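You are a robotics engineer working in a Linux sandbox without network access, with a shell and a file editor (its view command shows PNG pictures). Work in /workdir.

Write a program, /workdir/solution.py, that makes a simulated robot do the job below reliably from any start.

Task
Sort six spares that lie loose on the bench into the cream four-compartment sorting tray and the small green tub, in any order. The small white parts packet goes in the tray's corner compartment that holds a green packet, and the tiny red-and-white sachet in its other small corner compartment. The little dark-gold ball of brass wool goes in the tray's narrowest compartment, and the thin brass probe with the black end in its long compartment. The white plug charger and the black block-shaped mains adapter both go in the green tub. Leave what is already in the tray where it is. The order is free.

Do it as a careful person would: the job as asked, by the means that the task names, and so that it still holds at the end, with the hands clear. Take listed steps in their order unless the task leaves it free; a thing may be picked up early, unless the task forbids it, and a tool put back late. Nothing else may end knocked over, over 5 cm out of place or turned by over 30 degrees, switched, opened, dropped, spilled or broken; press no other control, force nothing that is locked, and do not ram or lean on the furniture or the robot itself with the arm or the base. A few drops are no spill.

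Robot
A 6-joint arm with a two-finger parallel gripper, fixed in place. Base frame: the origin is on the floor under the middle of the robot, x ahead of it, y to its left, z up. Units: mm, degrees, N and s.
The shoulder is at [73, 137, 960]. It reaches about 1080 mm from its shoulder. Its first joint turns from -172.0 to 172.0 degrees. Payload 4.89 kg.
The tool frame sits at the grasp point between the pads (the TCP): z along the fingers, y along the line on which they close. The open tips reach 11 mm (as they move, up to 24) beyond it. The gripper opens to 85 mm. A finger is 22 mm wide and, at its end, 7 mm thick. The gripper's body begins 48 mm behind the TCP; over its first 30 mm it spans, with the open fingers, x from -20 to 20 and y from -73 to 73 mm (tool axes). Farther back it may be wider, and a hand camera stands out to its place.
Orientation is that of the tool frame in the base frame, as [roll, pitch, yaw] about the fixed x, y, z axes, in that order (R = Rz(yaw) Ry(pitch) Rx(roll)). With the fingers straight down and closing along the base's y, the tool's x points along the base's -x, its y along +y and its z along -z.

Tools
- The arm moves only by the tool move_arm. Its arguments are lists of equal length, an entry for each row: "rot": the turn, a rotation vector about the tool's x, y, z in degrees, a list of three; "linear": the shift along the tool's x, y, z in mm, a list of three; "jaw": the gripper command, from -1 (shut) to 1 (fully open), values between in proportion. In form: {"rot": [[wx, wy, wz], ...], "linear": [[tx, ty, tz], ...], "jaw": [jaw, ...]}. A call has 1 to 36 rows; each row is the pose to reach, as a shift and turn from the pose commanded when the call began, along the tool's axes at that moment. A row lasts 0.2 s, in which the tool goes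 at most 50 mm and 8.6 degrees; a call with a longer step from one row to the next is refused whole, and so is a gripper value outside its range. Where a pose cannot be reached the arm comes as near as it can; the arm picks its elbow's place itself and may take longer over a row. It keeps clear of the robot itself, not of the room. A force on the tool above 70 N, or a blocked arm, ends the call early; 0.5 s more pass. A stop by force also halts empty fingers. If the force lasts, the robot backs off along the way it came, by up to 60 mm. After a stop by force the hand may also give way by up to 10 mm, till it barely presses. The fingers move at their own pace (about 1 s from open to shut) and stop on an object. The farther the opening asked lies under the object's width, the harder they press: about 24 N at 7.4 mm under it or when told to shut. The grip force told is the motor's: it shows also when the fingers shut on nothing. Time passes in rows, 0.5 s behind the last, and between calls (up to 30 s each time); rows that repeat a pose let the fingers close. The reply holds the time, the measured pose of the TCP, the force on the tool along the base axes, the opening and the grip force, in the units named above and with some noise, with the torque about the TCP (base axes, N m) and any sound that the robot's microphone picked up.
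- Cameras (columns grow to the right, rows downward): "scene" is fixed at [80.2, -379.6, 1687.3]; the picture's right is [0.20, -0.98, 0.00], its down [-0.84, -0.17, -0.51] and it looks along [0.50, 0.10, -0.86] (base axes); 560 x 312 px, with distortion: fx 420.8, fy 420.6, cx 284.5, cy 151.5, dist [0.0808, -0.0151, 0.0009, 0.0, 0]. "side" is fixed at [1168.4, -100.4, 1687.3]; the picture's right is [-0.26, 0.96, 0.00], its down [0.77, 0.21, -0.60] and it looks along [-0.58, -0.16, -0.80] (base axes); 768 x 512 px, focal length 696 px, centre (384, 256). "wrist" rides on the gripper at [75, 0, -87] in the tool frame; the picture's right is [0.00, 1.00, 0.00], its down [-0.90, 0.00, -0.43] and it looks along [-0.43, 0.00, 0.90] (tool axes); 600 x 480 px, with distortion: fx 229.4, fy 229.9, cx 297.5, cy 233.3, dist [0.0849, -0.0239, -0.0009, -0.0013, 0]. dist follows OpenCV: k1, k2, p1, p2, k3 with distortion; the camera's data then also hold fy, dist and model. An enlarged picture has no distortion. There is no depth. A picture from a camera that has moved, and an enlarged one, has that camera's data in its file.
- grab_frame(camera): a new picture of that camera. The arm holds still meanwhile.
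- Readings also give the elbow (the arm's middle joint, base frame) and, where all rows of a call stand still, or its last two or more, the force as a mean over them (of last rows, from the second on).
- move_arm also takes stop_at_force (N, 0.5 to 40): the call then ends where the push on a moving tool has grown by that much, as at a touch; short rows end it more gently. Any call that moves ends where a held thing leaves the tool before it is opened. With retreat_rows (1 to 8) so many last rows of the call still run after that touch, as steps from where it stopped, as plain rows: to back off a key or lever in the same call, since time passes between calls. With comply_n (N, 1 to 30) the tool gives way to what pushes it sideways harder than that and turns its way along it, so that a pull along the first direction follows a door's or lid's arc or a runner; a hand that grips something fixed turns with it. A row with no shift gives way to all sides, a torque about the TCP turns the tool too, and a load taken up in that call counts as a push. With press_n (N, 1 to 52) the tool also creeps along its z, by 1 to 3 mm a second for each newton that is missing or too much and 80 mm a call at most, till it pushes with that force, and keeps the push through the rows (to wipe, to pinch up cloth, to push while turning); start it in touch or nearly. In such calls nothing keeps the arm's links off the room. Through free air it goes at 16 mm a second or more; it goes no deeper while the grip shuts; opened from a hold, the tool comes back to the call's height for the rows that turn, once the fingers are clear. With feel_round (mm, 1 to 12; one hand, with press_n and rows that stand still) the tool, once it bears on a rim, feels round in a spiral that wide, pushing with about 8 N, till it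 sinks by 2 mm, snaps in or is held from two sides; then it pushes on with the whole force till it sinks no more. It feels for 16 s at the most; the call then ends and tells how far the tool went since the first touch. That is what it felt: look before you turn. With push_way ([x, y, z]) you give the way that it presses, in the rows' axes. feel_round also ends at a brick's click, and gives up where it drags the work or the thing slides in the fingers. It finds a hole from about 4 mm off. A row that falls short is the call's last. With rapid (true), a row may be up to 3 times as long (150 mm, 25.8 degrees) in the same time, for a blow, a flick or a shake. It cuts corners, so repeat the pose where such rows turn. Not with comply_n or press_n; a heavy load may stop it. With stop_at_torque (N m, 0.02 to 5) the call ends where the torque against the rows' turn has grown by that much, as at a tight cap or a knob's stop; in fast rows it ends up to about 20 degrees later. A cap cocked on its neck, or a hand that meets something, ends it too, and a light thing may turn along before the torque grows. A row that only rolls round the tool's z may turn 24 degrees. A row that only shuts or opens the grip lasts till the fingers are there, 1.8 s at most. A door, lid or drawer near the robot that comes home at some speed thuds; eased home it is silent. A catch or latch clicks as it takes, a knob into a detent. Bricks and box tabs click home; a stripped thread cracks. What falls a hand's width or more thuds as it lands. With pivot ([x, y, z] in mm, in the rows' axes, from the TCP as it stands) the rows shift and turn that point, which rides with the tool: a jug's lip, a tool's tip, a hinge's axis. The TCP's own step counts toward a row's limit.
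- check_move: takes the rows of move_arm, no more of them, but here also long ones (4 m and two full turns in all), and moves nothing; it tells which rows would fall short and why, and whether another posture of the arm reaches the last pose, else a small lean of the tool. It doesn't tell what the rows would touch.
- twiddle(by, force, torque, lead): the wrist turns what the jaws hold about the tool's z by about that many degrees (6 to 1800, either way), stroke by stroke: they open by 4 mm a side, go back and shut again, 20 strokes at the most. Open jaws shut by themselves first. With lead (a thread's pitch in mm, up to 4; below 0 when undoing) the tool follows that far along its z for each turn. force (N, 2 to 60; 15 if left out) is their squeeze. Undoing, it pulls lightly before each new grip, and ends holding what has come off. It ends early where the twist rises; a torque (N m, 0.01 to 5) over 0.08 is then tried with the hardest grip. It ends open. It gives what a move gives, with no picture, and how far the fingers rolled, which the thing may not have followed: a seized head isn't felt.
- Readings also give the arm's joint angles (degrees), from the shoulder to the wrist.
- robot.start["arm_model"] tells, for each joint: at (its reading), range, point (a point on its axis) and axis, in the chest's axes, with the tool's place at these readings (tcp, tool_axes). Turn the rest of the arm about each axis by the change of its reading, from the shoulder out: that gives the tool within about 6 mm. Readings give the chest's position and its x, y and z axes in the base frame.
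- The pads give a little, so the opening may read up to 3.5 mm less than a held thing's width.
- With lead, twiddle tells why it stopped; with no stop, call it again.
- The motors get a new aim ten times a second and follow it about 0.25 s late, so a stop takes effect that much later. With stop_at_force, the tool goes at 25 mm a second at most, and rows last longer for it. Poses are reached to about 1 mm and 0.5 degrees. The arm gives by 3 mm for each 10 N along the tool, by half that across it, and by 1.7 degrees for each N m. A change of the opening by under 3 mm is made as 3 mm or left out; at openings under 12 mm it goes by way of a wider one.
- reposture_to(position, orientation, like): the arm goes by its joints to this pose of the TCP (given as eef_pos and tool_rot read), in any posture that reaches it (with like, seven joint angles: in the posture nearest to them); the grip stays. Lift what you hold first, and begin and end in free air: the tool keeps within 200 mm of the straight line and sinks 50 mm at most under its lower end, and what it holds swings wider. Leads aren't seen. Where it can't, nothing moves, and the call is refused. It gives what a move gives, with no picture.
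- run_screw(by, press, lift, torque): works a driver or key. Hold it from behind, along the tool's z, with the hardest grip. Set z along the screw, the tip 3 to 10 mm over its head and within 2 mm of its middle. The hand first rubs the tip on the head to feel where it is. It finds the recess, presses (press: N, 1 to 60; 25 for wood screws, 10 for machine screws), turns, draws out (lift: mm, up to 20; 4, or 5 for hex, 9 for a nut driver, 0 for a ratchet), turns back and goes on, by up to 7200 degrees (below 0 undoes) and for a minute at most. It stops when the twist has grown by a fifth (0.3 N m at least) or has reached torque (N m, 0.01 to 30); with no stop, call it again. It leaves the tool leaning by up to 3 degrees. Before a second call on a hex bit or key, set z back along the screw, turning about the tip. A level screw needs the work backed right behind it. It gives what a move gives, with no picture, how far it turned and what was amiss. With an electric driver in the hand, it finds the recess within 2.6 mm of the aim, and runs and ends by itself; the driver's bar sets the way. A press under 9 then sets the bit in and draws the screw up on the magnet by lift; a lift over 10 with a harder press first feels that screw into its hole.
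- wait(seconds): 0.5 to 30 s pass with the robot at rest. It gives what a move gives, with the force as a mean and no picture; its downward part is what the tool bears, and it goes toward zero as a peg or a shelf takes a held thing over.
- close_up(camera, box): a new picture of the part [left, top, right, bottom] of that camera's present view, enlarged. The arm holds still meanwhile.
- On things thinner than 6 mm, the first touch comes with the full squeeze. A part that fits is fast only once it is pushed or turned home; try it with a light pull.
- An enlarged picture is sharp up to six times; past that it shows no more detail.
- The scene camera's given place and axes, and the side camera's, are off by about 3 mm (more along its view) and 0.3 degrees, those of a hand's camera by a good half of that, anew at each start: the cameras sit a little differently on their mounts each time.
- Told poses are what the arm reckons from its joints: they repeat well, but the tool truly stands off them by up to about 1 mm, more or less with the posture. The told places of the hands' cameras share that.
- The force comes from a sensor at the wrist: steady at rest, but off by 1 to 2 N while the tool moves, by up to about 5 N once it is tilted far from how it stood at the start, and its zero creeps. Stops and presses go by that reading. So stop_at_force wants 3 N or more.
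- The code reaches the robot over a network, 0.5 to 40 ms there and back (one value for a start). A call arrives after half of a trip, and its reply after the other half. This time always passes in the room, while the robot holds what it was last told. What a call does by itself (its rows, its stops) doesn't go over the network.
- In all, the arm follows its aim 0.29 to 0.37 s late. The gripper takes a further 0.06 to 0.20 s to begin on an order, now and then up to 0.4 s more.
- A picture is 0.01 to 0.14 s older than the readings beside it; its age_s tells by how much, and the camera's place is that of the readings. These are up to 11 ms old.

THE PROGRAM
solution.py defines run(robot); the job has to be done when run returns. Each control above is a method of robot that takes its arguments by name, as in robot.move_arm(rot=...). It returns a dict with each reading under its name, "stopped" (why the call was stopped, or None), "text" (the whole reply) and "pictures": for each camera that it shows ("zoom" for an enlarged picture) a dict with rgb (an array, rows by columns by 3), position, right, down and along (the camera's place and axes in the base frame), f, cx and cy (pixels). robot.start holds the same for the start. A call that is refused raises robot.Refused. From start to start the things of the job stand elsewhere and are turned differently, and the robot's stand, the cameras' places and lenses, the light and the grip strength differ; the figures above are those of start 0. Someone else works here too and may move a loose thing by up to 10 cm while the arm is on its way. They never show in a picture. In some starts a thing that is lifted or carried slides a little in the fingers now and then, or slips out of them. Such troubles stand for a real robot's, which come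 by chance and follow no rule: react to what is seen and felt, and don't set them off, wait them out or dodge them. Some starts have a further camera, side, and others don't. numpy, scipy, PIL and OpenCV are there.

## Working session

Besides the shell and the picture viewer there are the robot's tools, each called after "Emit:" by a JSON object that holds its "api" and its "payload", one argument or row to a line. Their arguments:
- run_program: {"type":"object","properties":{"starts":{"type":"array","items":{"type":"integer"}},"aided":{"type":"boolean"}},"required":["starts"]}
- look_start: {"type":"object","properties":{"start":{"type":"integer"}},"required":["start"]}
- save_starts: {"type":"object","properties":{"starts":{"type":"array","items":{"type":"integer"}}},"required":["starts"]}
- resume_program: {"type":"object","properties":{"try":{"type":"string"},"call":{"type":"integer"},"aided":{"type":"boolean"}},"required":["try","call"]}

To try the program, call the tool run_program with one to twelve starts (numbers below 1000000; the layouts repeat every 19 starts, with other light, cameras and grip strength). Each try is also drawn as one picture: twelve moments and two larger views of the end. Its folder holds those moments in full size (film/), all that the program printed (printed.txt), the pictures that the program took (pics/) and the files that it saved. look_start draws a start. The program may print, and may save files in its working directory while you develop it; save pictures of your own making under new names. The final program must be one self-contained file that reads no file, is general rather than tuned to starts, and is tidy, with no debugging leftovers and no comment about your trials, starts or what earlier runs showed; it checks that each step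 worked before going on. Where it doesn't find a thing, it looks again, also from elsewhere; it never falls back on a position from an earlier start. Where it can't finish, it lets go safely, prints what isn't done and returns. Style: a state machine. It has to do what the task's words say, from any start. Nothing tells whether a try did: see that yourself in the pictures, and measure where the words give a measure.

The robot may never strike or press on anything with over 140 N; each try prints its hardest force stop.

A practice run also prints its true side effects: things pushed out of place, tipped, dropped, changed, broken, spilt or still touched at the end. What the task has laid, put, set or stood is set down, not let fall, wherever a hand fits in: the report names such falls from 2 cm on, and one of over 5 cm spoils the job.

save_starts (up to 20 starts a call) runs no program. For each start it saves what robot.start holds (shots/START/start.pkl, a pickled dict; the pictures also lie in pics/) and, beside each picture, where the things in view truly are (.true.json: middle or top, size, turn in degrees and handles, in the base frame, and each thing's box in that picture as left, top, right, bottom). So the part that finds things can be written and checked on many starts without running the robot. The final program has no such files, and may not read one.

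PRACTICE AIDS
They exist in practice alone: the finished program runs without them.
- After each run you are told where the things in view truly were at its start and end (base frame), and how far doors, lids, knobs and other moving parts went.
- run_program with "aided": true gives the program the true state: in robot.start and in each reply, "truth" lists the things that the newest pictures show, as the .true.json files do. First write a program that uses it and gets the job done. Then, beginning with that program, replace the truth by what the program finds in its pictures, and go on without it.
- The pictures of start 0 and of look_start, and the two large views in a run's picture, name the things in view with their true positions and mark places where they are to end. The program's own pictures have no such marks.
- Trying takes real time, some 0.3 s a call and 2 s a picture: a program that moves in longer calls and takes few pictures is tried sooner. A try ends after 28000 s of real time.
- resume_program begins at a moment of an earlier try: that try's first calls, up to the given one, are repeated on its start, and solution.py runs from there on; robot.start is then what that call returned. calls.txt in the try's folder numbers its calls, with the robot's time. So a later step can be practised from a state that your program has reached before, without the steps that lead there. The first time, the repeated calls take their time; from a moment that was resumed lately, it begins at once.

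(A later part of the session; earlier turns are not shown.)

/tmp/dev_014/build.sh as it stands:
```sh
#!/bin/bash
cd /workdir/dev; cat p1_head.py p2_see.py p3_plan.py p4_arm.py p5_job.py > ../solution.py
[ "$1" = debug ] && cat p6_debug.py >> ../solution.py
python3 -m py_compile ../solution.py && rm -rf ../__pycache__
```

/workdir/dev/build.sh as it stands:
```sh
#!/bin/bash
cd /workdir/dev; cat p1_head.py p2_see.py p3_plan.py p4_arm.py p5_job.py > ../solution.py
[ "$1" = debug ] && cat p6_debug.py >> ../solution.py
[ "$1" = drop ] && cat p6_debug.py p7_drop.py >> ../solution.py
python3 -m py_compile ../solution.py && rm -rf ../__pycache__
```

```bash
cd /workdir; for s in 58 59; do echo == $s; awk '/^LOOK sachet/{c++} c>=1 && !d {print} /^AIM sachet/{d=1}' runs/017_start$s/trace.txt | cut -c1-170; done; echo == 60; awk '/^LOOK probe/{c++} c>=1 && !d {print} /^CARRY probe/{d=1}' runs/017_start60/trace.txt | cut -c1-170
```

```text
== 58
LOOK sachet
  99 t157 mv12 [555.4, -124.0, 842.2] g85.0/0.1N F[0.3, 0.0, 0.6]  
  100 pic 22
=> ['sachet(516.8,-111.1,y162,h5,b750,s0.92)'] true [516.0, -112.0, 752.0] -18.0 [cpu 0.4]
GRASP sachet
  101 t159 mv3 [516.6, -111.3, 825.4] g32.4/0.1N F[0.4, -0.4, 0.6]  
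  102 t162 mv15G [516.8, -111.0, 779.4] g32.4/0.0N F[0.3, 0.2, 0.8]  
  103 t164 mv9G [516.5, -110.9, 773.1] g32.4/0.0N F[0.0, 0.0, 0.6] stopped in row 8: the force on the tool changed by as much as was asked; the commanded pose now lies on
  104 t166 mv3 [516.7, -110.5, 773.9] g20.3/0.5N F[0.3, 1.0, 2.7]  
  105 t168 mv5P [516.6, -110.6, 773.9] g20.3/0.0N F[-0.4, 0.1, 3.2]  
  106 t170 mv8P [516.6, -110.6, 774.1] g14.4/0.0N F[-0.1, 0.1, 0.6]  
  107 t172 mv4 [516.5, -110.8, 778.8] g14.4/0.1N F[0.1, 0.2, 0.1]  
  108 wait g14.4/0.1N
!! the fingers shut to 14.4 mm, not on the sachet
  109 t176 mv3 [516.5, -110.8, 778.8] g32.4/0.0N F[-0.3, -0.1, -0.1]  
  110 t178 mv3 [516.7, -110.8, 839.9] g32.4/0.1N F[0.2, 0.0, 0.1]  
CHOOSE sachet
LOOK sachet
  111 t179 mv3 [555.5, -123.0, 841.7] g84.6/0.0N F[-0.1, 0.2, 0.3]  
  112 pic 23
  113 t181 mv4 [508.7, -213.8, 842.1] g84.6/0.1N F[0.0, 0.2, 0.3]  
  114 pic 24
=> ['sachet(490.6,-206.8,y162,h5,b750,s0.89)'] true [490.0, -207.0, 752.0] -18.0 [cpu 1.0]
GRASP sachet
  115 t183 mv2 [490.7, -207.3, 825.3] g32.0/0.0N F[0.2, 0.2, 0.3]  
  116 t187 mv15G [490.8, -206.2, 778.7] g32.0/0.0N F[0.1, -0.1, 0.8]  
  117 t189 mv8G [490.3, -206.9, 772.9] g32.0/0.0N F[0.0, 0.1, 0.8] stopped in row 8: the force on the tool changed by as much as was asked; the commanded pose now lies on
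  118 t191 mv3 [490.1, -206.9, 773.9] g19.9/0.2N F[-0.2, 0.2, 2.9]  
  119 t193 mv5P [490.1, -206.9, 774.0] g19.9/0.1N F[-0.1, -0.1, 0.8]  
  120 t195 mv8P [490.1, -206.7, 774.1] g15.6/1.5N F[0.2, -0.3, 0.6]  
  121 t197 mv4 [490.2, -206.8, 778.3] g15.6/1.3N F[-0.4, 0.1, 0.3]  
  122 wait g15.6/1.4N
  123 t201 mv4 [490.0, -206.6, 774.9] g15.6/1.2N F[-0.1, -0.2, 0.5]  
  124 t202 mv3 [490.0, -206.6, 774.9] g20.3/0.0N F[-0.1, -0.3, 0.3]  
  125 t204 mv5P [489.9, -206.7, 773.8] g20.7/0.0N F[-0.5, 0.0, 3.2]  
  126 t207 mv8P [489.8, -206.6, 774.0] g15.6/5.4N F[0.1, -0.3, 0.9]  
  127 t208 mv4 [490.2, -206.7, 779.0] g15.6/4.7N F[0.1, -0.4, -0.1]  
  128 wait g15.6/5.8N
=> along 0 open 32 cross False cost 0.0 mid [-0.4  0.  26.5] [cpu 0.1]
CARRY sachet
  129 check every row is in reach
  130 t212 mv3 [490.4, -206.9, 817.1] g15.6/5.9N F[0.1, -0.1, -0.1] inhand [ 0. -0. 21.] tilt 2  
  131 t215 mv10 [710.5, -274.9, 816.1] g15.6/5.2N F[-0.3, 0.1, 0.2] inhand [ 1. -0. 21.] tilt 2  
  132 t217 mv5 [766.8, -350.7, 816.9] g15.6/5.4N F[-0.2, 0.3, 0.6] inhand [ 2. -0. 21.] tilt 2  
=> [[766.8, -351.1], 43.4, [0.0, -0.0], 752.0] [cpu 0.3]
AIM sachet
== 59
LOOK sachet
  102 t166 mv11 [671.2, -196.5, 842.0] g85.2/0.1N F[-0.4, 0.6, 0.5]  
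  103 pic 22
=> ['sachet(634.7,-202.5,y10,h5,b750,s0.98)'] true [635.0, -204.0, 752.0] 9.0 [cpu 0.5]
GRASP sachet
  104 t168 mv3 [634.7, -202.6, 824.8] g32.5/0.0N F[0.0, 1.5, 0.1]  
  105 t172 mv14G [634.2, -202.3, 779.7] g32.5/0.1N F[0.9, 0.2, 0.6]  
  106 t174 mv9G [634.8, -202.8, 773.2] g32.5/0.0N F[-0.5, 1.1, 1.2] stopped in row 8: the force on the tool changed by as much as was asked; the commanded pose now lies o
  107 t176 mv3 [634.8, -203.1, 773.8] g20.8/1.0N F[-0.6, -0.7, 3.3]  
  108 t177 mv5P [634.7, -203.1, 773.8] g20.5/0.1N F[-1.2, 0.6, 1.3]  
  109 t180 mv8P [634.7, -203.0, 773.9] g14.5/0.2N F[0.1, 0.6, 1.3]  
  110 t181 mv4 [634.7, -202.6, 778.3] g14.5/0.0N F[-0.3, 0.2, -0.1]  
  111 wait g14.5/0.1N
!! the fingers shut to 14.5 mm, not on the sachet
  112 t185 mv3 [634.7, -202.6, 778.2] g32.5/0.1N F[-0.2, 0.3, -0.1]  
  113 t187 mv3 [634.6, -202.6, 840.6] g32.5/0.1N F[0.0, 0.6, 0.6]  
CHOOSE sachet
LOOK sachet
  114 t189 mv3 [673.9, -196.1, 841.9] g85.2/0.0N F[-0.6, 0.4, 0.9]  
  115 pic 23
  116 t190 mv3 [662.7, -275.4, 841.9] g85.2/0.1N F[-0.2, 0.9, 0.2]  
  117 pic 24
=> ['sachet(643.9,-281.2,y21,h5,b750,s0.99)'] true [644.0, -282.0, 752.0] 21.0 [cpu 1.3]
GRASP sachet
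  118 t193 mv2 [644.0, -280.3, 825.5] g31.5/0.0N F[-0.3, 0.7, 0.6]  
  119 t194 mv2 [644.2, -281.7, 824.4] g31.5/0.0N F[0.0, 0.9, 0.3]  
  120 t197 mv14G [643.4, -281.1, 779.1] g31.5/0.2N F[-0.3, 0.6, 0.6]  
  121 t200 mv9G [643.9, -281.5, 773.4] g31.5/0.1N F[-0.4, 0.7, 1.3] stopped in row 9: the force on the tool changed by as much as was asked; the commanded pose now lies o
  122 t201 mv3 [644.2, -281.3, 773.9] g20.8/0.6N F[-0.8, 1.4, 2.3]  
  123 t203 mv5P [644.1, -281.3, 773.9] g20.8/0.1N F[-0.7, 0.4, 0.8]  
  124 t205 mv8P [644.1, -281.2, 774.0] g15.5/2.2N F[-0.3, 0.7, 1.0]  
  125 t207 mv4 [644.0, -281.2, 779.3] g15.5/2.2N F[-0.3, 0.8, 0.8]  
  126 wait g15.5/1.9N
=> along 0 open 32 cross False cost 0.3 mid [-0.   0.  26.7] [cpu 0.1]
CARRY sachet
  127 t211 mv3 [643.8, -281.1, 816.8] g15.5/2.0N F[0.0, 0.1, 0.0] inhand [-0.  0. 22.] tilt 0  
  128 t212 mv5 [638.1, -274.4, 817.5] g15.5/2.0N F[-0.1, 0.7, 1.0] inhand [-0. -1. 22.] tilt 0  
  129 t214 mv5 [692.7, -349.5, 816.4] g15.5/1.7N F[-0.4, 0.8, 1.0] inhand [-0.  0. 21.] tilt 0  
=> [[692.9, -349.4], 43.6, [0.0, -0.0], 752.0] [cpu 0.3]
AIM sachet
== 60
LOOK probe
  116 t188 mv10 [721.4, -172.5, 842.5] g85.2/0.0N F[-0.1, -0.3, 0.4]  
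  117 pic 22
=> ['probe(693.1,-142.3,y135,h8,b750,s1.00)'] true [690.0, -138.0, 754.0] -135.0 [cpu 0.6]
GRASP probe
  118 t190 mv3 [692.6, -142.3, 825.4] g24.3/0.0N F[0.9, -0.4, 0.1]  
  119 t194 mv15G [693.0, -142.6, 779.5] g24.3/0.1N F[0.2, -0.6, 0.2]  
  120 t196 mv9G [693.4, -142.6, 774.0] g24.3/0.1N F[0.0, -0.3, 0.8] stopped in row 8: the force on the tool changed by as much as was asked; the commanded pose now lies o
  121 t197 mv2 [693.4, -142.5, 774.0] g24.3/0.1N F[-0.3, -0.1, 0.3]  
  122 t199 mv3 [693.3, -142.4, 775.2] g0.0/28.0N F[0.0, -0.1, 0.0]  
!! the fingers shut to 0.0 mm, not on the probe
  123 t201 mv3 [693.3, -142.4, 775.2] g24.0/0.0N F[-0.3, 0.0, 0.2]  
  124 t202 mv3 [693.3, -142.3, 840.2] g24.0/0.1N F[-0.1, 0.7, -0.1]  
CHOOSE probe
LOOK probe
  125 t204 mv2 [721.6, -171.1, 841.4] g85.2/0.1N F[0.2, -0.4, -0.4]  
  126 pic 23
  127 t206 mv2 [707.5, -155.6, 841.5] g85.2/0.0N F[0.7, -0.7, -0.6]  
  128 pic 24
  129 t209 mv12 [729.5, -125.7, 842.2] g85.2/0.0N F[-0.1, -0.2, -0.3]  
  130 pic 25
  131 check every row is in reach
  132 t214 mv21 [719.7, -256.9, 841.9] g85.2/0.1N F[0.1, -0.1, -0.5]  
  133 pic 26
=> ['probe(741.9,-205.7,y136,h8,b750,s1.00)'] true [739.0, -202.0, 754.0] -134.0 [cpu 1.9]
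GRASP probe
  134 t218 mv12 [741.6, -205.6, 824.5] g24.0/0.0N F[0.1, -0.7, 0.5]  
  135 t222 mv14G [742.3, -205.8, 780.1] g24.0/0.0N F[0.7, -0.5, 0.7]  
  136 t224 mv9G [742.0, -205.9, 773.9] g24.0/0.1N F[-0.6, 0.6, 0.8] stopped in row 9: the force on the tool changed by as much as was asked; the commanded pose now lies o
  137 t225 mv2 [742.0, -205.9, 773.9] g24.0/0.0N F[-0.4, 0.6, 0.6]  
  138 t227 mv3 [742.2, -206.2, 775.0] g7.2/38.9N F[0.0, 0.3, 0.9]  
=> along 0 open 24 cross False cost 0.0 mid [ 0.6  0.  21. ] [cpu 0.1]
CARRY probe
```

```bash
cd /workdir; dev/build.sh; wc -l solution.py; awk 'length>120{print FILENAME": "FNR": "length}' solution.py; python3 - <<'E'
import ast,re,collections
src=open('/workdir/solution.py').read(); t=ast.parse(src)
defs=set()
for n in ast.walk(t):
    if isinstance(n,(ast.FunctionDef,ast.ClassDef)): defs.add(n.name)
    if isinstance(n,(ast.Import,ast.ImportFrom)):
        for a in n.names: defs.add(a.asname or a.name)
for n in t.body:
    if isinstance(n,ast.Assign):
        for x in ast.walk(n.targets[0]):
            if isinstance(x,ast.Name): defs.add(x.id)
for d in sorted(defs):
    c=len(re.findall(r'\b'+d+r'\b',src))
    if c<2: print('once:',d)
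# unused locals / args
for f in ast.walk(t):
    if isinstance(f,ast.FunctionDef):
        st=collections.Counter(); ld=set()
        for n in ast.walk(f):
            if isinstance(n,ast.Name):
                (ld.add(n.id) if isinstance(n.ctx,ast.Load) else st.update([n.id]))
        for a in f.args.args: st.update([a.arg])
        u=[v for v in st if v not in ld and v not in('_','self')]
        if u: print(f.name,u)
# attributes stored but never loaded
S=set();L=set()
for n in ast.walk(t):
    if isinstance(n,ast.Attribute): (S if isinstance(n.ctx,ast.Store) else L).add(n.attr)
print(S-L)
E
grep -n -i "truth\|trial\|start [0-9]\|open(\|pickle\|debug" solution.py
```

```text
1411 solution.py
once: calibrate
once: choose
once: drag_out
once: final_check
once: make_room
once: map_tray
once: recover
once: search
once: set_down
once: survey
set()
247:    trials = np.stack(np.meshgrid(*[[0.0, -1.0, 1.0]] * 4), -1).reshape(-1, 4)
250:        poses = pose + trials * [step, step, np.degrees(2 * step / length), step / 2]
```

```bash
cd /workdir; sed -i 's/\btrials\b/nudges/g' dev/p2_see.py; dev/build.sh; grep -n nudges solution.py; tail -5 solution.py; md5sum solution.py; cp solution.py /tmp/final_018.py
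```

```text
247:    nudges = np.stack(np.meshgrid(*[[0.0, -1.0, 1.0]] * 4), -1).reshape(-1, 4)
250:        poses = pose + nudges * [step, step, np.degrees(2 * step / length), step / 2]
        print(f"not done: {', '.join(left)}" if left else "all six spares are sorted")


def run(robot):
    Job(robot).run()
b7b56ceca25371641606f60536cde271  solution.py
```

Emit:
{"api": "run_program", "payload": {
  "starts": [105,106,107,108,109,110,111,112,113,114],
  "aided": false
}}

```text
start 105: the program ran to its end; ended at 283 s after 182 calls; force stops 0; side effects: none; picture: runs/018_start105/film.png
truly, at the start (base frame, mm): plug charger middle [643.0, -170.0, 762.0], turned -76.0 degrees; green tub top [813.0, -35.0, 752.0], turned -135.0 degrees; mains adapter middle [754.0, 112.0, 763.0], turned 162.0 degrees; brass wool ball middle [509.0, -382.0, 760.0], turned -97.0 degrees; front middle compartment top [696.0, -429.0, 752.0], turned -144.0 degrees; brass probe middle [690.0, -139.0, 754.0], turned -135.0 degrees; long back compartment top [754.0, -507.0, 752.0], turned -144.0 degrees; paste sachet middle [402.0, -252.0, 752.0], turned -77.0 degrees; front left compartment top [753.0, -388.0, 752.0], turned -144.0 degrees; narrow parts packet middle [699.0, -235.0, 759.0], turned 9.0 degrees; front right compartment top [640.0, -470.0, 752.0], turned -144.0 degrees; good parts tub middle [813.0, -35.0, 770.0], turned -135.0 degrees
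truly, at the end (base frame, mm): plug charger middle [808.0, -42.0, 773.0], turned 46.0 degrees; green tub top [814.0, -35.0, 752.0], turned -134.0 degrees; mains adapter middle [834.0, -14.0, 765.0], turned 136.0 degrees; brass wool ball middle [677.0, -416.0, 763.0], turned -31.0 degrees; front middle compartment top [696.0, -429.0, 752.0], turned -144.0 degrees; brass probe middle [718.0, -530.0, 756.0], turned -84.0 degrees; long back compartment top [754.0, -507.0, 752.0], turned -144.0 degrees; paste sachet middle [726.0, -381.0, 755.0], turned 36.0 degrees; front left compartment top [753.0, -388.0, 752.0], turned -144.0 degrees; narrow parts packet middle [627.0, -454.0, 761.0], turned -54.0 degrees; front right compartment top [640.0, -470.0, 752.0], turned -144.0 degrees; charging board middle [750.0, -508.0, 755.0], turned -125.0 degrees; charging board middle [765.0, -503.0, 753.0], turned -52.0 degrees; sorting tray middle [721.0, -461.0, 762.0], turned -144.0 degrees; camera cover middle [720.0, -452.0, 755.0], turned -53.0 degrees; camera cover middle [717.0, -451.0, 753.0], turned -46.0 degrees
truly, parts that move: temperature up key slides from 0 (shut) to 2 (open) mm: -0 at the start, -0 to -0 on the way, -0 at the end; temperature down key slides from 0 (shut) to 2 (open) mm: -0 at the start, -0 to -0 on the way, -0 at the end; middle storage box front latch turns from 0 (shut) to 80 (open) degrees: 0 at the start, 0 to 0 on the way, 0 at the end; top storage box lid turns from 0 (shut) to 170 (open) degrees: -0 at the start, -0 to -0 on the way, -0 at the end; middle storage box lid turns from 0 (shut) to 170 (open) degrees: -0 at the start, -0 to -0 on the way, -0 at the end; top storage box front latch turns from 0 (shut) to 80 (open) degrees: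 0 at the start, 0 to 0 on the way, 0 at the end; bottom storage box front latch turns from 0 (shut) to 80 (open) degrees: 0 at the start, 0 to 0 on the way, 0 at the end; front carton flap turns from 0 (shut) to 190 (open) degrees: 172 at the start, 172 to 172 on the way, 172 at the end
all six spares are sorted

start 106: the program ran to its end; ended at 276 s after 176 calls; force stops 0; side effects: none; picture: runs/018_start106/film.png
truly, at the start (base frame, mm): plug charger middle [550.0, -57.0, 762.0], turned -21.0 degrees; green tub top [813.0, -35.0, 752.0], turned -135.0 degrees; mains adapter middle [493.0, -125.0, 763.0], turned -124.0 degrees; brass wool ball middle [571.0, -330.0, 760.0], turned -22.0 degrees; front middle compartment top [696.0, -429.0, 752.0], turned -144.0 degrees; brass probe middle [690.0, -139.0, 754.0], turned -135.0 degrees; long back compartment top [754.0, -507.0, 752.0], turned -144.0 degrees; paste sachet middle [740.0, -134.0, 752.0], turned 180.0 degrees; front left compartment top [753.0, -388.0, 752.0], turned -144.0 degrees; narrow parts packet middle [397.0, -240.0, 759.0], turned -7.0 degrees; front right compartment top [640.0, -470.0, 752.0], turned -144.0 degrees; antenna strip middle [703.0, -408.0, 753.0], turned -60.0 degrees; short parts packet middle [656.0, -493.0, 761.0], turned -135.0 degrees; temperature up key middle [481.0, -628.0, 802.0], slid to -0.0 (shut 0.0, open 2.0); temperature down key middle [481.0, -628.0, 786.0], slid to -0.0 (shut 0.0, open 2.0); SIM tray middle [754.0, -358.0, 755.0], turned -65.0 degrees
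truly, at the end (base frame, mm): plug charger middle [807.0, -41.0, 773.0], turned 45.0 degrees; green tub top [814.0, -35.0, 752.0], turned -135.0 degrees; mains adapter middle [832.0, -13.0, 765.0], turned 136.0 degrees; brass wool ball middle [678.0, -414.0, 763.0], turned 45.0 degrees; front middle compartment top [696.0, -429.0, 752.0], turned -144.0 degrees; brass probe middle [718.0, -529.0, 756.0], turned -84.0 degrees; long back compartment top [754.0, -507.0, 752.0], turned -144.0 degrees; paste sachet middle [722.0, -374.0, 756.0], turned -152.0 degrees; front left compartment top [753.0, -388.0, 752.0], turned -144.0 degrees; narrow parts packet middle [626.0, -454.0, 761.0], turned -54.0 degrees; front right compartment top [640.0, -470.0, 752.0], turned -144.0 degrees; charging board middle [750.0, -508.0, 755.0], turned -125.0 degrees; sorting tray middle [721.0, -461.0, 762.0], turned -144.0 degrees; charging board middle [765.0, -503.0, 753.0], turned -52.0 degrees; camera cover middle [720.0, -452.0, 755.0], turned -53.0 degrees; camera cover middle [717.0, -451.0, 753.0], turned -46.0 degrees
truly, parts that move: temperature up key slides from 0 (shut) to 2 (open) mm: -0 at the start, -0 to -0 on the way, -0 at the end; temperature down key slides from 0 (shut) to 2 (open) mm: -0 at the start, -0 to -0 on the way, -0 at the end; top storage box front latch turns from 0 (shut) to 80 (open) degrees: 0 at the start, 0 to 0 on the way, 0 at the end; middle storage box front latch turns from 0 (shut) to 80 (open) degrees: 0 at the start, 0 to 0 on the way, 0 at the end; bottom storage box front latch turns from 0 (shut) to 80 (open) degrees: 0 at the start, 0 to 0 on the way, 0 at the end; separator power switch turns from -12 (shut) to 12 (open) degrees: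 -12 at the start, -12 to -12 on the way, -12 at the end; top storage box lid turns from 0 (shut) to 170 (open) degrees: -0 at the start, -0 to -0 on the way, -0 at the end; middle storage box lid turns from 0 (shut) to 170 (open) degrees: -0 at the start, -0 to -0 on the way, -0 at the end
all six spares are sorted

start 107: the program ran to its end; ended at 295 s after 189 calls; force stops 0; side effects: none; picture: runs/018_start107/film.png
truly, at the start (base frame, mm): plug charger middle [614.0, 2.0, 762.0], turned -174.0 degrees; green tub top [849.0, 0.0, 752.0], turned -135.0 degrees; mains adapter middle [562.0, -81.0, 763.0], turned -19.0 degrees; brass wool ball middle [480.0, -117.0, 760.0], turned -56.0 degrees; front middle compartment top [731.0, -394.0, 752.0], turned -144.0 degrees; brass probe middle [726.0, -103.0, 754.0], turned -135.0 degrees; long back compartment top [790.0, -471.0, 752.0], turned -144.0 degrees; paste sachet middle [583.0, -295.0, 752.0], turned -18.0 degrees; front left compartment top [789.0, -352.0, 752.0], turned -144.0 degrees; narrow parts packet middle [548.0, -172.0, 759.0], turned -90.0 degrees; front right compartment top [675.0, -435.0, 752.0], turned -144.0 degrees; antenna strip middle [738.0, -372.0, 753.0], turned -60.0 degrees; SIM tray middle [790.0, -323.0, 755.0], turned -65.0 degrees; SIM tray middle [791.0, -340.0, 753.0], turned -63.0 degrees; SIM tray middle [801.0, -330.0, 755.0], turned -65.0 degrees; short parts packet middle [692.0, -457.0, 761.0], turned -135.0 degrees
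truly, at the end (base frame, mm): plug charger middle [843.0, -7.0, 773.0], turned 45.0 degrees; green tub top [848.0, 0.0, 752.0], turned -135.0 degrees; mains adapter middle [868.0, 20.0, 765.0], turned -44.0 degrees; brass wool ball middle [712.0, -379.0, 763.0], turned -8.0 degrees; front middle compartment top [731.0, -394.0, 752.0], turned -144.0 degrees; brass probe middle [752.0, -495.0, 756.0], turned -84.0 degrees; long back compartment top [790.0, -471.0, 752.0], turned -144.0 degrees; paste sachet middle [765.0, -352.0, 755.0], turned 43.0 degrees; front left compartment top [789.0, -352.0, 752.0], turned -144.0 degrees; narrow parts packet middle [661.0, -419.0, 761.0], turned -54.0 degrees; front right compartment top [676.0, -435.0, 752.0], turned -144.0 degrees; charging board middle [786.0, -472.0, 755.0], turned -125.0 degrees; charging board middle [800.0, -468.0, 753.0], turned -52.0 degrees; sorting tray middle [757.0, -426.0, 762.0], turned -144.0 degrees; camera cover middle [756.0, -417.0, 755.0], turned -53.0 degrees; camera cover middle [752.0, -416.0, 753.0], turned -46.0 degrees
truly, parts that move: top storage box front latch turns from 0 (shut) to 80 (open) degrees: 0 at the start, 0 to 0 on the way, 0 at the end; middle storage box front latch turns from 0 (shut) to 80 (open) degrees: 0 at the start, 0 to 0 on the way, 0 at the end; bottom storage box front latch turns from 0 (shut) to 80 (open) degrees: 0 at the start, 0 to 0 on the way, 0 at the end; temperature up key slides from 0 (shut) to 2 (open) mm: -0 at the start, -0 to -0 on the way, -0 at the end; temperature down key slides from 0 (shut) to 2 (open) mm: -0 at the start, -0 to -0 on the way, -0 at the end; separator power switch turns from -12 (shut) to 12 (open) degrees: -12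 at the start, -12 to -12 on the way, -12 at the end; top storage box lid turns from 0 (shut) to 170 (open) degrees: -0 at the start, -0 to -0 on the way, -0 at the end; middle storage box lid turns from 0 (shut) to 170 (open) degrees: -0 at the start, -0 to -0 on the way, -0 at the end
CARRY: Slipped 
all six spares are sorted

start 108: the program ran to its end; ended at 268 s after 170 calls; force stops 0; side effects: none; picture: runs/018_start108/film.png
truly, at the start (base frame, mm): plug charger middle [414.0, -261.0, 762.0], turned 114.0 degrees; green tub top [813.0, -35.0, 752.0], turned -135.0 degrees; mains adapter middle [735.0, 117.0, 763.0], turned 131.0 degrees; brass wool ball middle [511.0, -325.0, 760.0], turned -77.0 degrees; front middle compartment top [696.0, -429.0, 752.0], turned -144.0 degrees; brass probe middle [690.0, -139.0, 754.0], turned -135.0 degrees; long back compartment top [754.0, -507.0, 752.0], turned -144.0 degrees; paste sachet middle [477.0, -146.0, 752.0], turned -117.0 degrees; front left compartment top [753.0, -388.0, 752.0], turned -144.0 degrees; narrow parts packet middle [567.0, -129.0, 759.0], turned -22.0 degrees; front right compartment top [640.0, -470.0, 752.0], turned -144.0 degrees; good parts tub middle [813.0, -35.0, 770.0], turned -135.0 degrees; shield can middle [858.0, -215.0, 757.0], turned 175.0 degrees; charging board middle [812.0, -268.0, 755.0], turned -135.0 degrees; charging board middle [867.0, -201.0, 754.0], turned -115.0 degrees; SIM tray middle [876.0, -192.0, 755.0], turned -65.0 degrees
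truly, at the end (base frame, mm): plug charger middle [807.0, -41.0, 773.0], turned 45.0 degrees; green tub top [813.0, -35.0, 752.0], turned -135.0 degrees; mains adapter middle [832.0, -15.0, 765.0], turned 136.0 degrees; brass wool ball middle [676.0, -414.0, 763.0], turned -10.0 degrees; front middle compartment top [696.0, -430.0, 752.0], turned -144.0 degrees; brass probe middle [718.0, -531.0, 756.0], turned -84.0 degrees; long back compartment top [755.0, -507.0, 752.0], turned -144.0 degrees; paste sachet middle [729.0, -387.0, 755.0], turned 43.0 degrees; front left compartment top [753.0, -388.0, 752.0], turned -144.0 degrees; narrow parts packet middle [626.0, -456.0, 761.0], turned -54.0 degrees; front right compartment top [640.0, -470.0, 752.0], turned -144.0 degrees; charging board middle [750.0, -508.0, 755.0], turned -125.0 degrees; sorting tray middle [721.0, -461.0, 762.0], turned -144.0 degrees; charging board middle [765.0, -503.0, 753.0], turned -52.0 degrees; camera cover middle [720.0, -452.0, 755.0], turned -53.0 degrees; camera cover middle [717.0, -451.0, 753.0], turned -46.0 degrees
truly, parts that move: temperature up key slides from 0 (shut) to 2 (open) mm: -0 at the start, -0 to -0 on the way, -0 at the end; top storage box front latch turns from 0 (shut) to 80 (open) degrees: 0 at the start, 0 to 0 on the way, 0 at the end; middle storage box front latch turns from 0 (shut) to 80 (open) degrees: 0 at the start, 0 to 0 on the way, 0 at the end; bottom storage box front latch turns from 0 (shut) to 80 (open) degrees: 0 at the start, 0 to 0 on the way, 0 at the end; top storage box lid turns from 0 (shut) to 170 (open) degrees: -0 at the start, -0 to -0 on the way, -0 at the end; middle storage box lid turns from 0 (shut) to 170 (open) degrees: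 -0 at the start, -0 to -0 on the way, -0 at the end; front carton flap turns from 0 (shut) to 190 (open) degrees: 172 at the start, 172 to 172 on the way, 172 at the end; carton lid turns from 0 (shut) to 200 (open) degrees: 187.2 at the start, 187.2 to 187.2 on the way, 187.2 at the end
all six spares are sorted

start 109: the program ran to its end; ended at 275 s after 183 calls; force stops 0; side effects: none; picture: runs/018_start109/film.png
truly, at the start (base frame, mm): plug charger middle [573.0, -99.0, 762.0], turned -123.0 degrees; green tub top [884.0, -35.0, 752.0], turned -135.0 degrees; mains adapter middle [672.0, -73.0, 763.0], turned 86.0 degrees; brass wool ball middle [641.0, -288.0, 760.0], turned 100.0 degrees; front middle compartment top [767.0, -429.0, 752.0], turned -144.0 degrees; brass probe middle [761.0, -138.0, 754.0], turned -135.0 degrees; long back compartment top [825.0, -507.0, 752.0], turned -144.0 degrees; paste sachet middle [671.0, -173.0, 752.0], turned 29.0 degrees; front left compartment top [824.0, -388.0, 752.0], turned -144.0 degrees; narrow parts packet middle [558.0, -268.0, 759.0], turned 153.0 degrees; front right compartment top [711.0, -470.0, 752.0], turned -144.0 degrees; temperature up key middle [551.0, -628.0, 802.0], slid to -0.0 (shut 0.0, open 2.0); separator power switch middle [531.0, -649.0, 796.0], turned to -12.0 degrees (shut -12.0, open 12.0); temperature down key middle [551.0, -628.0, 786.0], slid to -0.0 (shut 0.0, open 2.0); vacuum button middle [507.0, -673.0, 796.0], slid to -0.0 (shut 0.0, open 2.0); middle storage box front latch middle [636.0, -696.0, 906.0], turned to 0.0 degrees (shut 0.0, open 80.0)
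truly, at the end (base frame, mm): plug charger middle [877.0, -43.0, 773.0], turned 46.0 degrees; green tub top [884.0, -35.0, 752.0], turned -135.0 degrees; mains adapter middle [903.0, -16.0, 765.0], turned 136.0 degrees; brass wool ball middle [747.0, -416.0, 763.0], turned 167.0 degrees; front middle compartment top [767.0, -429.0, 752.0], turned -144.0 degrees; brass probe middle [788.0, -530.0, 756.0], turned -84.0 degrees; long back compartment top [825.0, -507.0, 752.0], turned -144.0 degrees; paste sachet middle [801.0, -387.0, 755.0], turned 44.0 degrees; front left compartment top [824.0, -388.0, 752.0], turned -144.0 degrees; narrow parts packet middle [697.0, -456.0, 761.0], turned 126.0 degrees; front right compartment top [711.0, -470.0, 752.0], turned -144.0 degrees; sorting tray middle [792.0, -461.0, 762.0], turned -144.0 degrees; camera cover middle [791.0, -452.0, 755.0], turned -53.0 degrees; camera cover middle [788.0, -451.0, 753.0], turned -46.0 degrees; short parts packet middle [729.0, -496.0, 761.0], turned -140.0 degrees; charging board middle [821.0, -508.0, 755.0], turned -125.0 degrees
truly, parts that move: temperature up key slides from 0 (shut) to 2 (open) mm: -0 at the start, -0 to -0 on the way, -0 at the end; separator power switch turns from -12 (shut) to 12 (open) degrees: -12 at the start, -12 to -12 on the way, -12 at the end; temperature down key slides from 0 (shut) to 2 (open) mm: -0 at the start, -0 to -0 on the way, -0 at the end; vacuum button slides from 0 (shut) to 2 (open) mm: -0 at the start, -0 to -0 on the way, -0 at the end; middle storage box front latch turns from 0 (shut) to 80 (open) degrees: 0 at the start, 0 to 0 on the way, 0 at the end; top storage box front latch turns from 0 (shut) to 80 (open) degrees: 0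 at the start, 0 to 0 on the way, 0 at the end; bottom storage box front latch turns from 0 (shut) to 80 (open) degrees: 0 at the start, 0 to 0 on the way, 0 at the end; top storage box lid turns from 0 (shut) to 170 (open) degrees: -0 at the start, -0 to -0 on the way, -0 at the end
all six spares are sorted

start 110: the program ran to its end; ended at 275 s after 162 calls; force stops 0; side effects: none; picture: runs/018_start110/film.png
truly, at the start (base frame, mm): plug charger middle [602.0, -121.0, 762.0], turned -117.0 degrees; green tub top [813.0, 35.0, 752.0], turned -135.0 degrees; mains adapter middle [596.0, 47.0, 763.0], turned -107.0 degrees; brass wool ball middle [681.0, -162.0, 760.0], turned -179.0 degrees; front middle compartment top [696.0, -359.0, 752.0], turned -144.0 degrees; brass probe middle [690.0, -68.0, 754.0], turned -135.0 degrees; long back compartment top [754.0, -436.0, 752.0], turned -144.0 degrees; paste sachet middle [679.0, -107.0, 752.0], turned 139.0 degrees; front left compartment top [753.0, -317.0, 752.0], turned -144.0 degrees; narrow parts packet middle [528.0, -33.0, 759.0], turned 32.0 degrees; front right compartment top [640.0, -399.0, 752.0], turned -144.0 degrees
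truly, at the end (base frame, mm): plug charger middle [809.0, 31.0, 774.0], turned 45.0 degrees; green tub top [814.0, 36.0, 752.0], turned -135.0 degrees; mains adapter middle [834.0, 56.0, 765.0], turned 136.0 degrees; brass wool ball middle [676.0, -345.0, 763.0], turned -129.0 degrees; front middle compartment top [696.0, -359.0, 752.0], turned -144.0 degrees; brass probe middle [718.0, -460.0, 756.0], turned -84.0 degrees; long back compartment top [755.0, -436.0, 752.0], turned -144.0 degrees; paste sachet middle [729.0, -314.0, 755.0], turned -136.0 degrees; front left compartment top [753.0, -317.0, 752.0], turned -144.0 degrees; narrow parts packet middle [626.0, -384.0, 761.0], turned -54.0 degrees; front right compartment top [640.0, -399.0, 752.0], turned -144.0 degrees; charging board middle [750.0, -437.0, 755.0], turned -125.0 degrees; charging board middle [765.0, -433.0, 753.0], turned -52.0 degrees; sorting tray middle [721.0, -390.0, 762.0], turned -144.0 degrees; camera cover middle [720.0, -381.0, 755.0], turned -53.0 degrees; camera cover middle [717.0, -381.0, 753.0], turned -46.0 degrees
truly, parts that move: front carton flap turns from 0 (shut) to 190 (open) degrees: 172 at the start, 172 to 172 on the way, 172 at the end; carton lid turns from 0 (shut) to 200 (open) degrees: 187.2 at the start, 187.2 to 187.2 on the way, 187.2 at the end
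all six spares are sorted

start 111: the program ran to its end; ended at 274 s after 168 calls; force stops 0; side effects: none; picture: runs/018_start111/film.png
truly, at the start (base frame, mm): plug charger middle [605.0, -27.0, 762.0], turned 27.0 degrees; green tub top [849.0, 0.0, 752.0], turned -135.0 degrees; mains adapter middle [626.0, -175.0, 763.0], turned -75.0 degrees; brass wool ball middle [652.0, -249.0, 760.0], turned -96.0 degrees; front middle compartment top [731.0, -394.0, 752.0], turned -144.0 degrees; brass probe middle [726.0, -103.0, 754.0], turned -135.0 degrees; long back compartment top [790.0, -471.0, 752.0], turned -144.0 degrees; paste sachet middle [459.0, -151.0, 752.0], turned 51.0 degrees; front left compartment top [789.0, -352.0, 752.0], turned -144.0 degrees; narrow parts packet middle [520.0, -218.0, 759.0], turned -63.0 degrees; front right compartment top [675.0, -435.0, 752.0], turned -144.0 degrees; good parts tub middle [849.0, 0.0, 770.0], turned -135.0 degrees; antenna strip middle [738.0, -372.0, 753.0], turned -60.0 degrees; SIM tray middle [790.0, -323.0, 755.0], turned -65.0 degrees; charging board middle [847.0, -233.0, 755.0], turned -135.0 degrees; side key middle [747.0, -386.0, 755.0], turned -83.0 degrees
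truly, at the end (base frame, mm): plug charger middle [842.0, -8.0, 773.0], turned 46.0 degrees; green tub top [849.0, 0.0, 752.0], turned -135.0 degrees; mains adapter middle [868.0, 20.0, 765.0], turned -44.0 degrees; brass wool ball middle [710.0, -380.0, 763.0], turned -45.0 degrees; front middle compartment top [731.0, -394.0, 752.0], turned -144.0 degrees; brass probe middle [752.0, -494.0, 756.0], turned -83.0 degrees; long back compartment top [790.0, -471.0, 752.0], turned -144.0 degrees; paste sachet middle [764.0, -352.0, 755.0], turned 44.0 degrees; front left compartment top [789.0, -352.0, 752.0], turned -144.0 degrees; narrow parts packet middle [662.0, -421.0, 761.0], turned -54.0 degrees; front right compartment top [675.0, -435.0, 752.0], turned -144.0 degrees; charging board middle [786.0, -472.0, 755.0], turned -125.0 degrees; sorting tray middle [757.0, -426.0, 762.0], turned -144.0 degrees; charging board middle [800.0, -468.0, 753.0], turned -52.0 degrees; camera cover middle [756.0, -417.0, 755.0], turned -53.0 degrees; camera cover middle [752.0, -416.0, 753.0], turned -46.0 degrees
truly, parts that move: top storage box front latch turns from 0 (shut) to 80 (open) degrees: 0 at the start, 0 to 0 on the way, 0 at the end; middle storage box front latch turns from 0 (shut) to 80 (open) degrees: 0 at the start, 0 to 0 on the way, 0 at the end; bottom storage box front latch turns from 0 (shut) to 80 (open) degrees: 0 at the start, 0 to 0 on the way, 0 at the end; top storage box lid turns from 0 (shut) to 170 (open) degrees: -0 at the start, -0 to -0 on the way, -0 at the end; middle storage box lid turns from 0 (shut) to 170 (open) degrees: -0 at the start, -0 to -0 on the way, -0 at the end; temperature up key slides from 0 (shut) to 2 (open)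 mm: -0 at the start, -0 to -0 on the way, -0 at the end; separator power switch turns from -12 (shut) to 12 (open) degrees: -12 at the start, -12 to -12 on the way, -12 at the end; temperature down key slides from 0 (shut) to 2 (open) mm: -0 at the start, -0 to -0 on the way, -0 at the end
all six spares are sorted

start 112: the program ran to its end; ended at 290 s after 180 calls; force stops 0; side effects: none; picture: runs/018_start112/film.png
truly, at the start (base frame, mm): plug charger middle [708.0, 8.0, 762.0], turned -30.0 degrees; green tub top [813.0, -35.0, 752.0], turned -135.0 degrees; mains adapter middle [592.0, -6.0, 763.0], turned -62.0 degrees; brass wool ball middle [454.0, -160.0, 760.0], turned -171.0 degrees; front middle compartment top [696.0, -429.0, 752.0], turned -144.0 degrees; brass probe middle [690.0, -138.0, 754.0], turned -135.0 degrees; long back compartment top [755.0, -507.0, 752.0], turned -144.0 degrees; paste sachet middle [583.0, -329.0, 752.0], turned 38.0 degrees; front left compartment top [753.0, -388.0, 752.0], turned -144.0 degrees; narrow parts packet middle [442.0, -247.0, 759.0], turned 100.0 degrees; front right compartment top [640.0, -470.0, 752.0], turned -144.0 degrees
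truly, at the end (base frame, mm): plug charger middle [807.0, -43.0, 773.0], turned 45.0 degrees; green tub top [813.0, -36.0, 752.0], turned -135.0 degrees; mains adapter middle [833.0, -15.0, 765.0], turned -45.0 degrees; brass wool ball middle [675.0, -416.0, 763.0], turned -95.0 degrees; front middle compartment top [696.0, -429.0, 752.0], turned -144.0 degrees; brass probe middle [717.0, -532.0, 756.0], turned -84.0 degrees; long back compartment top [755.0, -507.0, 752.0], turned -144.0 degrees; paste sachet middle [730.0, -387.0, 755.0], turned 43.0 degrees; front left compartment top [753.0, -388.0, 752.0], turned -144.0 degrees; narrow parts packet middle [625.0, -456.0, 761.0], turned 126.0 degrees; front right compartment top [640.0, -470.0, 752.0], turned -144.0 degrees; charging board middle [751.0, -508.0, 755.0], turned -125.0 degrees; sorting tray middle [721.0, -461.0, 762.0], turned -144.0 degrees; charging board middle [765.0, -503.0, 753.0], turned -52.0 degrees; camera cover middle [720.0, -452.0, 755.0], turned -53.0 degrees; camera cover middle [717.0, -451.0, 753.0], turned -46.0 degrees
truly, parts that move: top storage box front latch turns from 0 (shut) to 80 (open) degrees: 0 at the start, 0 to 0 on the way, 0 at the end; middle storage box front latch turns from 0 (shut) to 80 (open) degrees: 0 at the start, 0 to 0 on the way, 0 at the end; bottom storage box front latch turns from 0 (shut) to 80 (open) degrees: 0 at the start, 0 to 0 on the way, 0 at the end; top storage box lid turns from 0 (shut) to 170 (open) degrees: -0 at the start, -0 to -0 on the way, -0 at the end; middle storage box lid turns from 0 (shut) to 170 (open) degrees: -0 at the start, -0 to -0 on the way, -0 at the end; front carton flap turns from 0 (shut) to 190 (open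) degrees: 172 at the start, 172 to 172 on the way, 172 at the end; carton lid turns from 0 (shut) to 200 (open) degrees: 187.2 at the start, 187.2 to 187.2 on the way, 187.2 at the end
the fingers shut to 0.0 mm, not on the ball
all six spares are sorted

start 113: the program ran to its end; ended at 313 s after 195 calls; force stops 0; side effects: none; picture: runs/018_start113/film.png
truly, at the start (base frame, mm): plug charger middle [597.0, -47.0, 762.0], turned 42.0 degrees; green tub top [813.0, -35.0, 752.0], turned -135.0 degrees; mains adapter middle [553.0, -117.0, 763.0], turned -85.0 degrees; brass wool ball middle [573.0, -253.0, 760.0], turned -63.0 degrees; front middle compartment top [696.0, -429.0, 752.0], turned -144.0 degrees; brass probe middle [690.0, -138.0, 754.0], turned -135.0 degrees; long back compartment top [755.0, -507.0, 752.0], turned -144.0 degrees; paste sachet middle [594.0, -334.0, 752.0], turned 128.0 degrees; front left compartment top [753.0, -388.0, 752.0], turned -144.0 degrees; narrow parts packet middle [410.0, -245.0, 759.0], turned -99.0 degrees; front right compartment top [640.0, -470.0, 752.0], turned -144.0 degrees; good parts tub middle [813.0, -35.0, 770.0], turned -135.0 degrees; charging board middle [812.0, -268.0, 755.0], turned -135.0 degrees; SIM tray middle [754.0, -358.0, 755.0], turned -65.0 degrees; antenna strip middle [703.0, -407.0, 753.0], turned -60.0 degrees
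truly, at the end (base frame, mm): plug charger middle [808.0, -41.0, 774.0], turned 45.0 degrees; green tub top [813.0, -35.0, 752.0], turned -135.0 degrees; mains adapter middle [833.0, -16.0, 765.0], turned -45.0 degrees; brass wool ball middle [677.0, -415.0, 763.0], turned 3.0 degrees; front middle compartment top [696.0, -429.0, 752.0], turned -144.0 degrees; brass probe middle [715.0, -529.0, 756.0], turned -84.0 degrees; long back compartment top [755.0, -507.0, 752.0], turned -144.0 degrees; paste sachet middle [727.0, -383.0, 755.0], turned -136.0 degrees; front left compartment top [753.0, -388.0, 752.0], turned -144.0 degrees; narrow parts packet middle [627.0, -455.0, 761.0], turned -54.0 degrees; front right compartment top [640.0, -470.0, 752.0], turned -144.0 degrees; charging board middle [751.0, -508.0, 755.0], turned -125.0 degrees; sorting tray middle [721.0, -461.0, 762.0], turned -144.0 degrees; charging board middle [765.0, -503.0, 753.0], turned -52.0 degrees; camera cover middle [720.0, -452.0, 755.0], turned -53.0 degrees; camera cover middle [717.0, -451.0, 753.0], turned -46.0 degrees
truly, parts that move: temperature up key slides from 0 (shut) to 2 (open) mm: -0 at the start, -0 to -0 on the way, -0 at the end; top storage box front latch turns from 0 (shut) to 80 (open) degrees: 0 at the start, 0 to 0 on the way, 0 at the end; middle storage box front latch turns from 0 (shut) to 80 (open) degrees: 0 at the start, 0 to 0 on the way, 0 at the end; bottom storage box front latch turns from 0 (shut) to 80 (open) degrees: 0 at the start, 0 to 0 on the way, 0 at the end; top storage box lid turns from 0 (shut) to 170 (open) degrees: -0 at the start, -0 to -0 on the way, -0 at the end; middle storage box lid turns from 0 (shut) to 170 (open) degrees: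 -0 at the start, -0 to -0 on the way, -0 at the end; front carton flap turns from 0 (shut) to 190 (open) degrees: 172 at the start, 172 to 172 on the way, 172 at the end; carton lid turns from 0 (shut) to 200 (open) degrees: 187.2 at the start, 187.2 to 187.2 on the way, 187.2 at the end
CARRY: Slipped 
all six spares are sorted

start 114: the program ran to its end; ended at 287 s after 180 calls; force stops 0; side effects: none; picture: runs/018_start114/film.png
truly, at the start (base frame, mm): plug charger middle [569.0, -257.0, 762.0], turned 151.0 degrees; green tub top [813.0, -106.0, 752.0], turned -135.0 degrees; mains adapter middle [489.0, -175.0, 763.0], turned -136.0 degrees; brass wool ball middle [474.0, -274.0, 760.0], turned -133.0 degrees; front middle compartment top [696.0, -500.0, 752.0], turned -144.0 degrees; brass probe middle [690.0, -209.0, 754.0], turned -135.0 degrees; long back compartment top [755.0, -577.0, 752.0], turned -144.0 degrees; paste sachet middle [472.0, -337.0, 752.0], turned 29.0 degrees; front left compartment top [753.0, -458.0, 752.0], turned -144.0 degrees; narrow parts packet middle [402.0, -299.0, 759.0], turned -9.0 degrees; front right compartment top [640.0, -541.0, 752.0], turned -144.0 degrees
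truly, at the end (base frame, mm): plug charger middle [807.0, -112.0, 773.0], turned 45.0 degrees; green tub top [813.0, -106.0, 752.0], turned -135.0 degrees; mains adapter middle [832.0, -85.0, 765.0], turned 135.0 degrees; brass wool ball middle [676.0, -485.0, 763.0], turned -63.0 degrees; front middle compartment top [696.0, -500.0, 752.0], turned -144.0 degrees; brass probe middle [717.0, -598.0, 756.0], turned -84.0 degrees; long back compartment top [755.0, -577.0, 752.0], turned -144.0 degrees; paste sachet middle [729.0, -456.0, 755.0], turned 43.0 degrees; front left compartment top [753.0, -458.0, 752.0], turned -144.0 degrees; narrow parts packet middle [626.0, -526.0, 761.0], turned -54.0 degrees; front right compartment top [640.0, -541.0, 752.0], turned -144.0 degrees; charging board middle [751.0, -579.0, 755.0], turned -125.0 degrees; sorting tray middle [721.0, -532.0, 762.0], turned -144.0 degrees; charging board middle [765.0, -574.0, 753.0], turned -52.0 degrees; camera cover middle [720.0, -523.0, 755.0], turned -53.0 degrees; camera cover middle [717.0, -522.0, 753.0], turned -46.0 degrees
truly, parts that move: top storage box front latch turns from 0 (shut) to 80 (open) degrees: 0 at the start, 0 to 0 on the way, 0 at the end; middle storage box front latch turns from 0 (shut) to 80 (open) degrees: 0 at the start, 0 to 0 on the way, 0 at the end; bottom storage box front latch turns from 0 (shut) to 80 (open) degrees: 0 at the start, 0 to 0 on the way, 0 at the end; temperature up key slides from 0 (shut) to 2 (open) mm: -0 at the start, -0 to -0 on the way, -0 at the end; middle storage box lid turns from 0 (shut) to 170 (open) degrees: -0 at the start, -0 to -0 on the way, -0 at the end; front carton flap turns from 0 (shut) to 190 (open) degrees: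 172 at the start, 172 to 172 on the way, 172 at the end; carton lid turns from 0 (shut) to 200 (open) degrees: 187.2 at the start, 187.2 to 187.2 on the way, 187.2 at the end
all six spares are sorted
```

```bash
cd /workdir; ls runs/018_start107 runs/018_start107/pics | head -90; python3 - <<'E'
import glob,cv2,numpy as np
tiles=[]
for s in range(105,115):
    f=sorted(glob.glob(f'/workdir/runs/018_start{s}/pics/*.png'))
    f=[x for x in f if 'zoom' in x][-2:]
    a,b=[cv2.resize(cv2.imread(x),(390,290)) for x in f]
    t=np.hstack([a,b]); cv2.putText(t,str(s),(5,20),0,0.7,(0,255,255),2); tiles.append(t)
cv2.imwrite('/tmp/end.png',np.vstack([np.hstack(tiles[i:i+2]) for i in range(0,10,2)]))
E
```

```text
runs/018_start107:
calls.txt
film
film.png
pics
printed.txt
solution.py

runs/018_start107/pics:
000_scene.json
000_scene.png
000_side.json
000_side.png
000_wrist.json
000_wrist.png
003_wrist.json
003_wrist.png
007_wrist.json
007_wrist.png
010_wrist.json
010_wrist.png
012_wrist.json
012_wrist.png
016_wrist.json
016_wrist.png
019_wrist.json
019_wrist.png
023_zoom.json
023_zoom.png
026_zoom.json
026_zoom.png
030_zoom.json
030_zoom.png
033_zoom.json
033_zoom.png
036_zoom.json
036_zoom.png
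040_zoom.json
040_zoom.png
042_zoom.json
042_zoom.png
051_wrist.json
051_wrist.png
064_zoom.json
064_zoom.png
075_zoom.json
075_zoom.png
078_zoom.json
078_zoom.png
088_wrist.json
088_wrist.png
099_zoom.json
099_zoom.png
102_zoom.json
102_zoom.png
111_wrist.json
111_wrist.png
122_zoom.json
122_zoom.png
124_zoom.json
124_zoom.png
139_wrist.json
139_wrist.png
150_zoom.json
150_zoom.png
153_zoom.json
153_zoom.png
168_wrist.json
168_wrist.png
171_zoom.json
171_zoom.png
182_wrist.json
182_wrist.png
192_zoom.json
192_zoom.png
195_zoom.json
195_zoom.png
206_wrist.json
206_wrist.png
216_zoom.json
216_zoom.png
219_zoom.json
219_zoom.png
222_zoom.json
222_zoom.png
```

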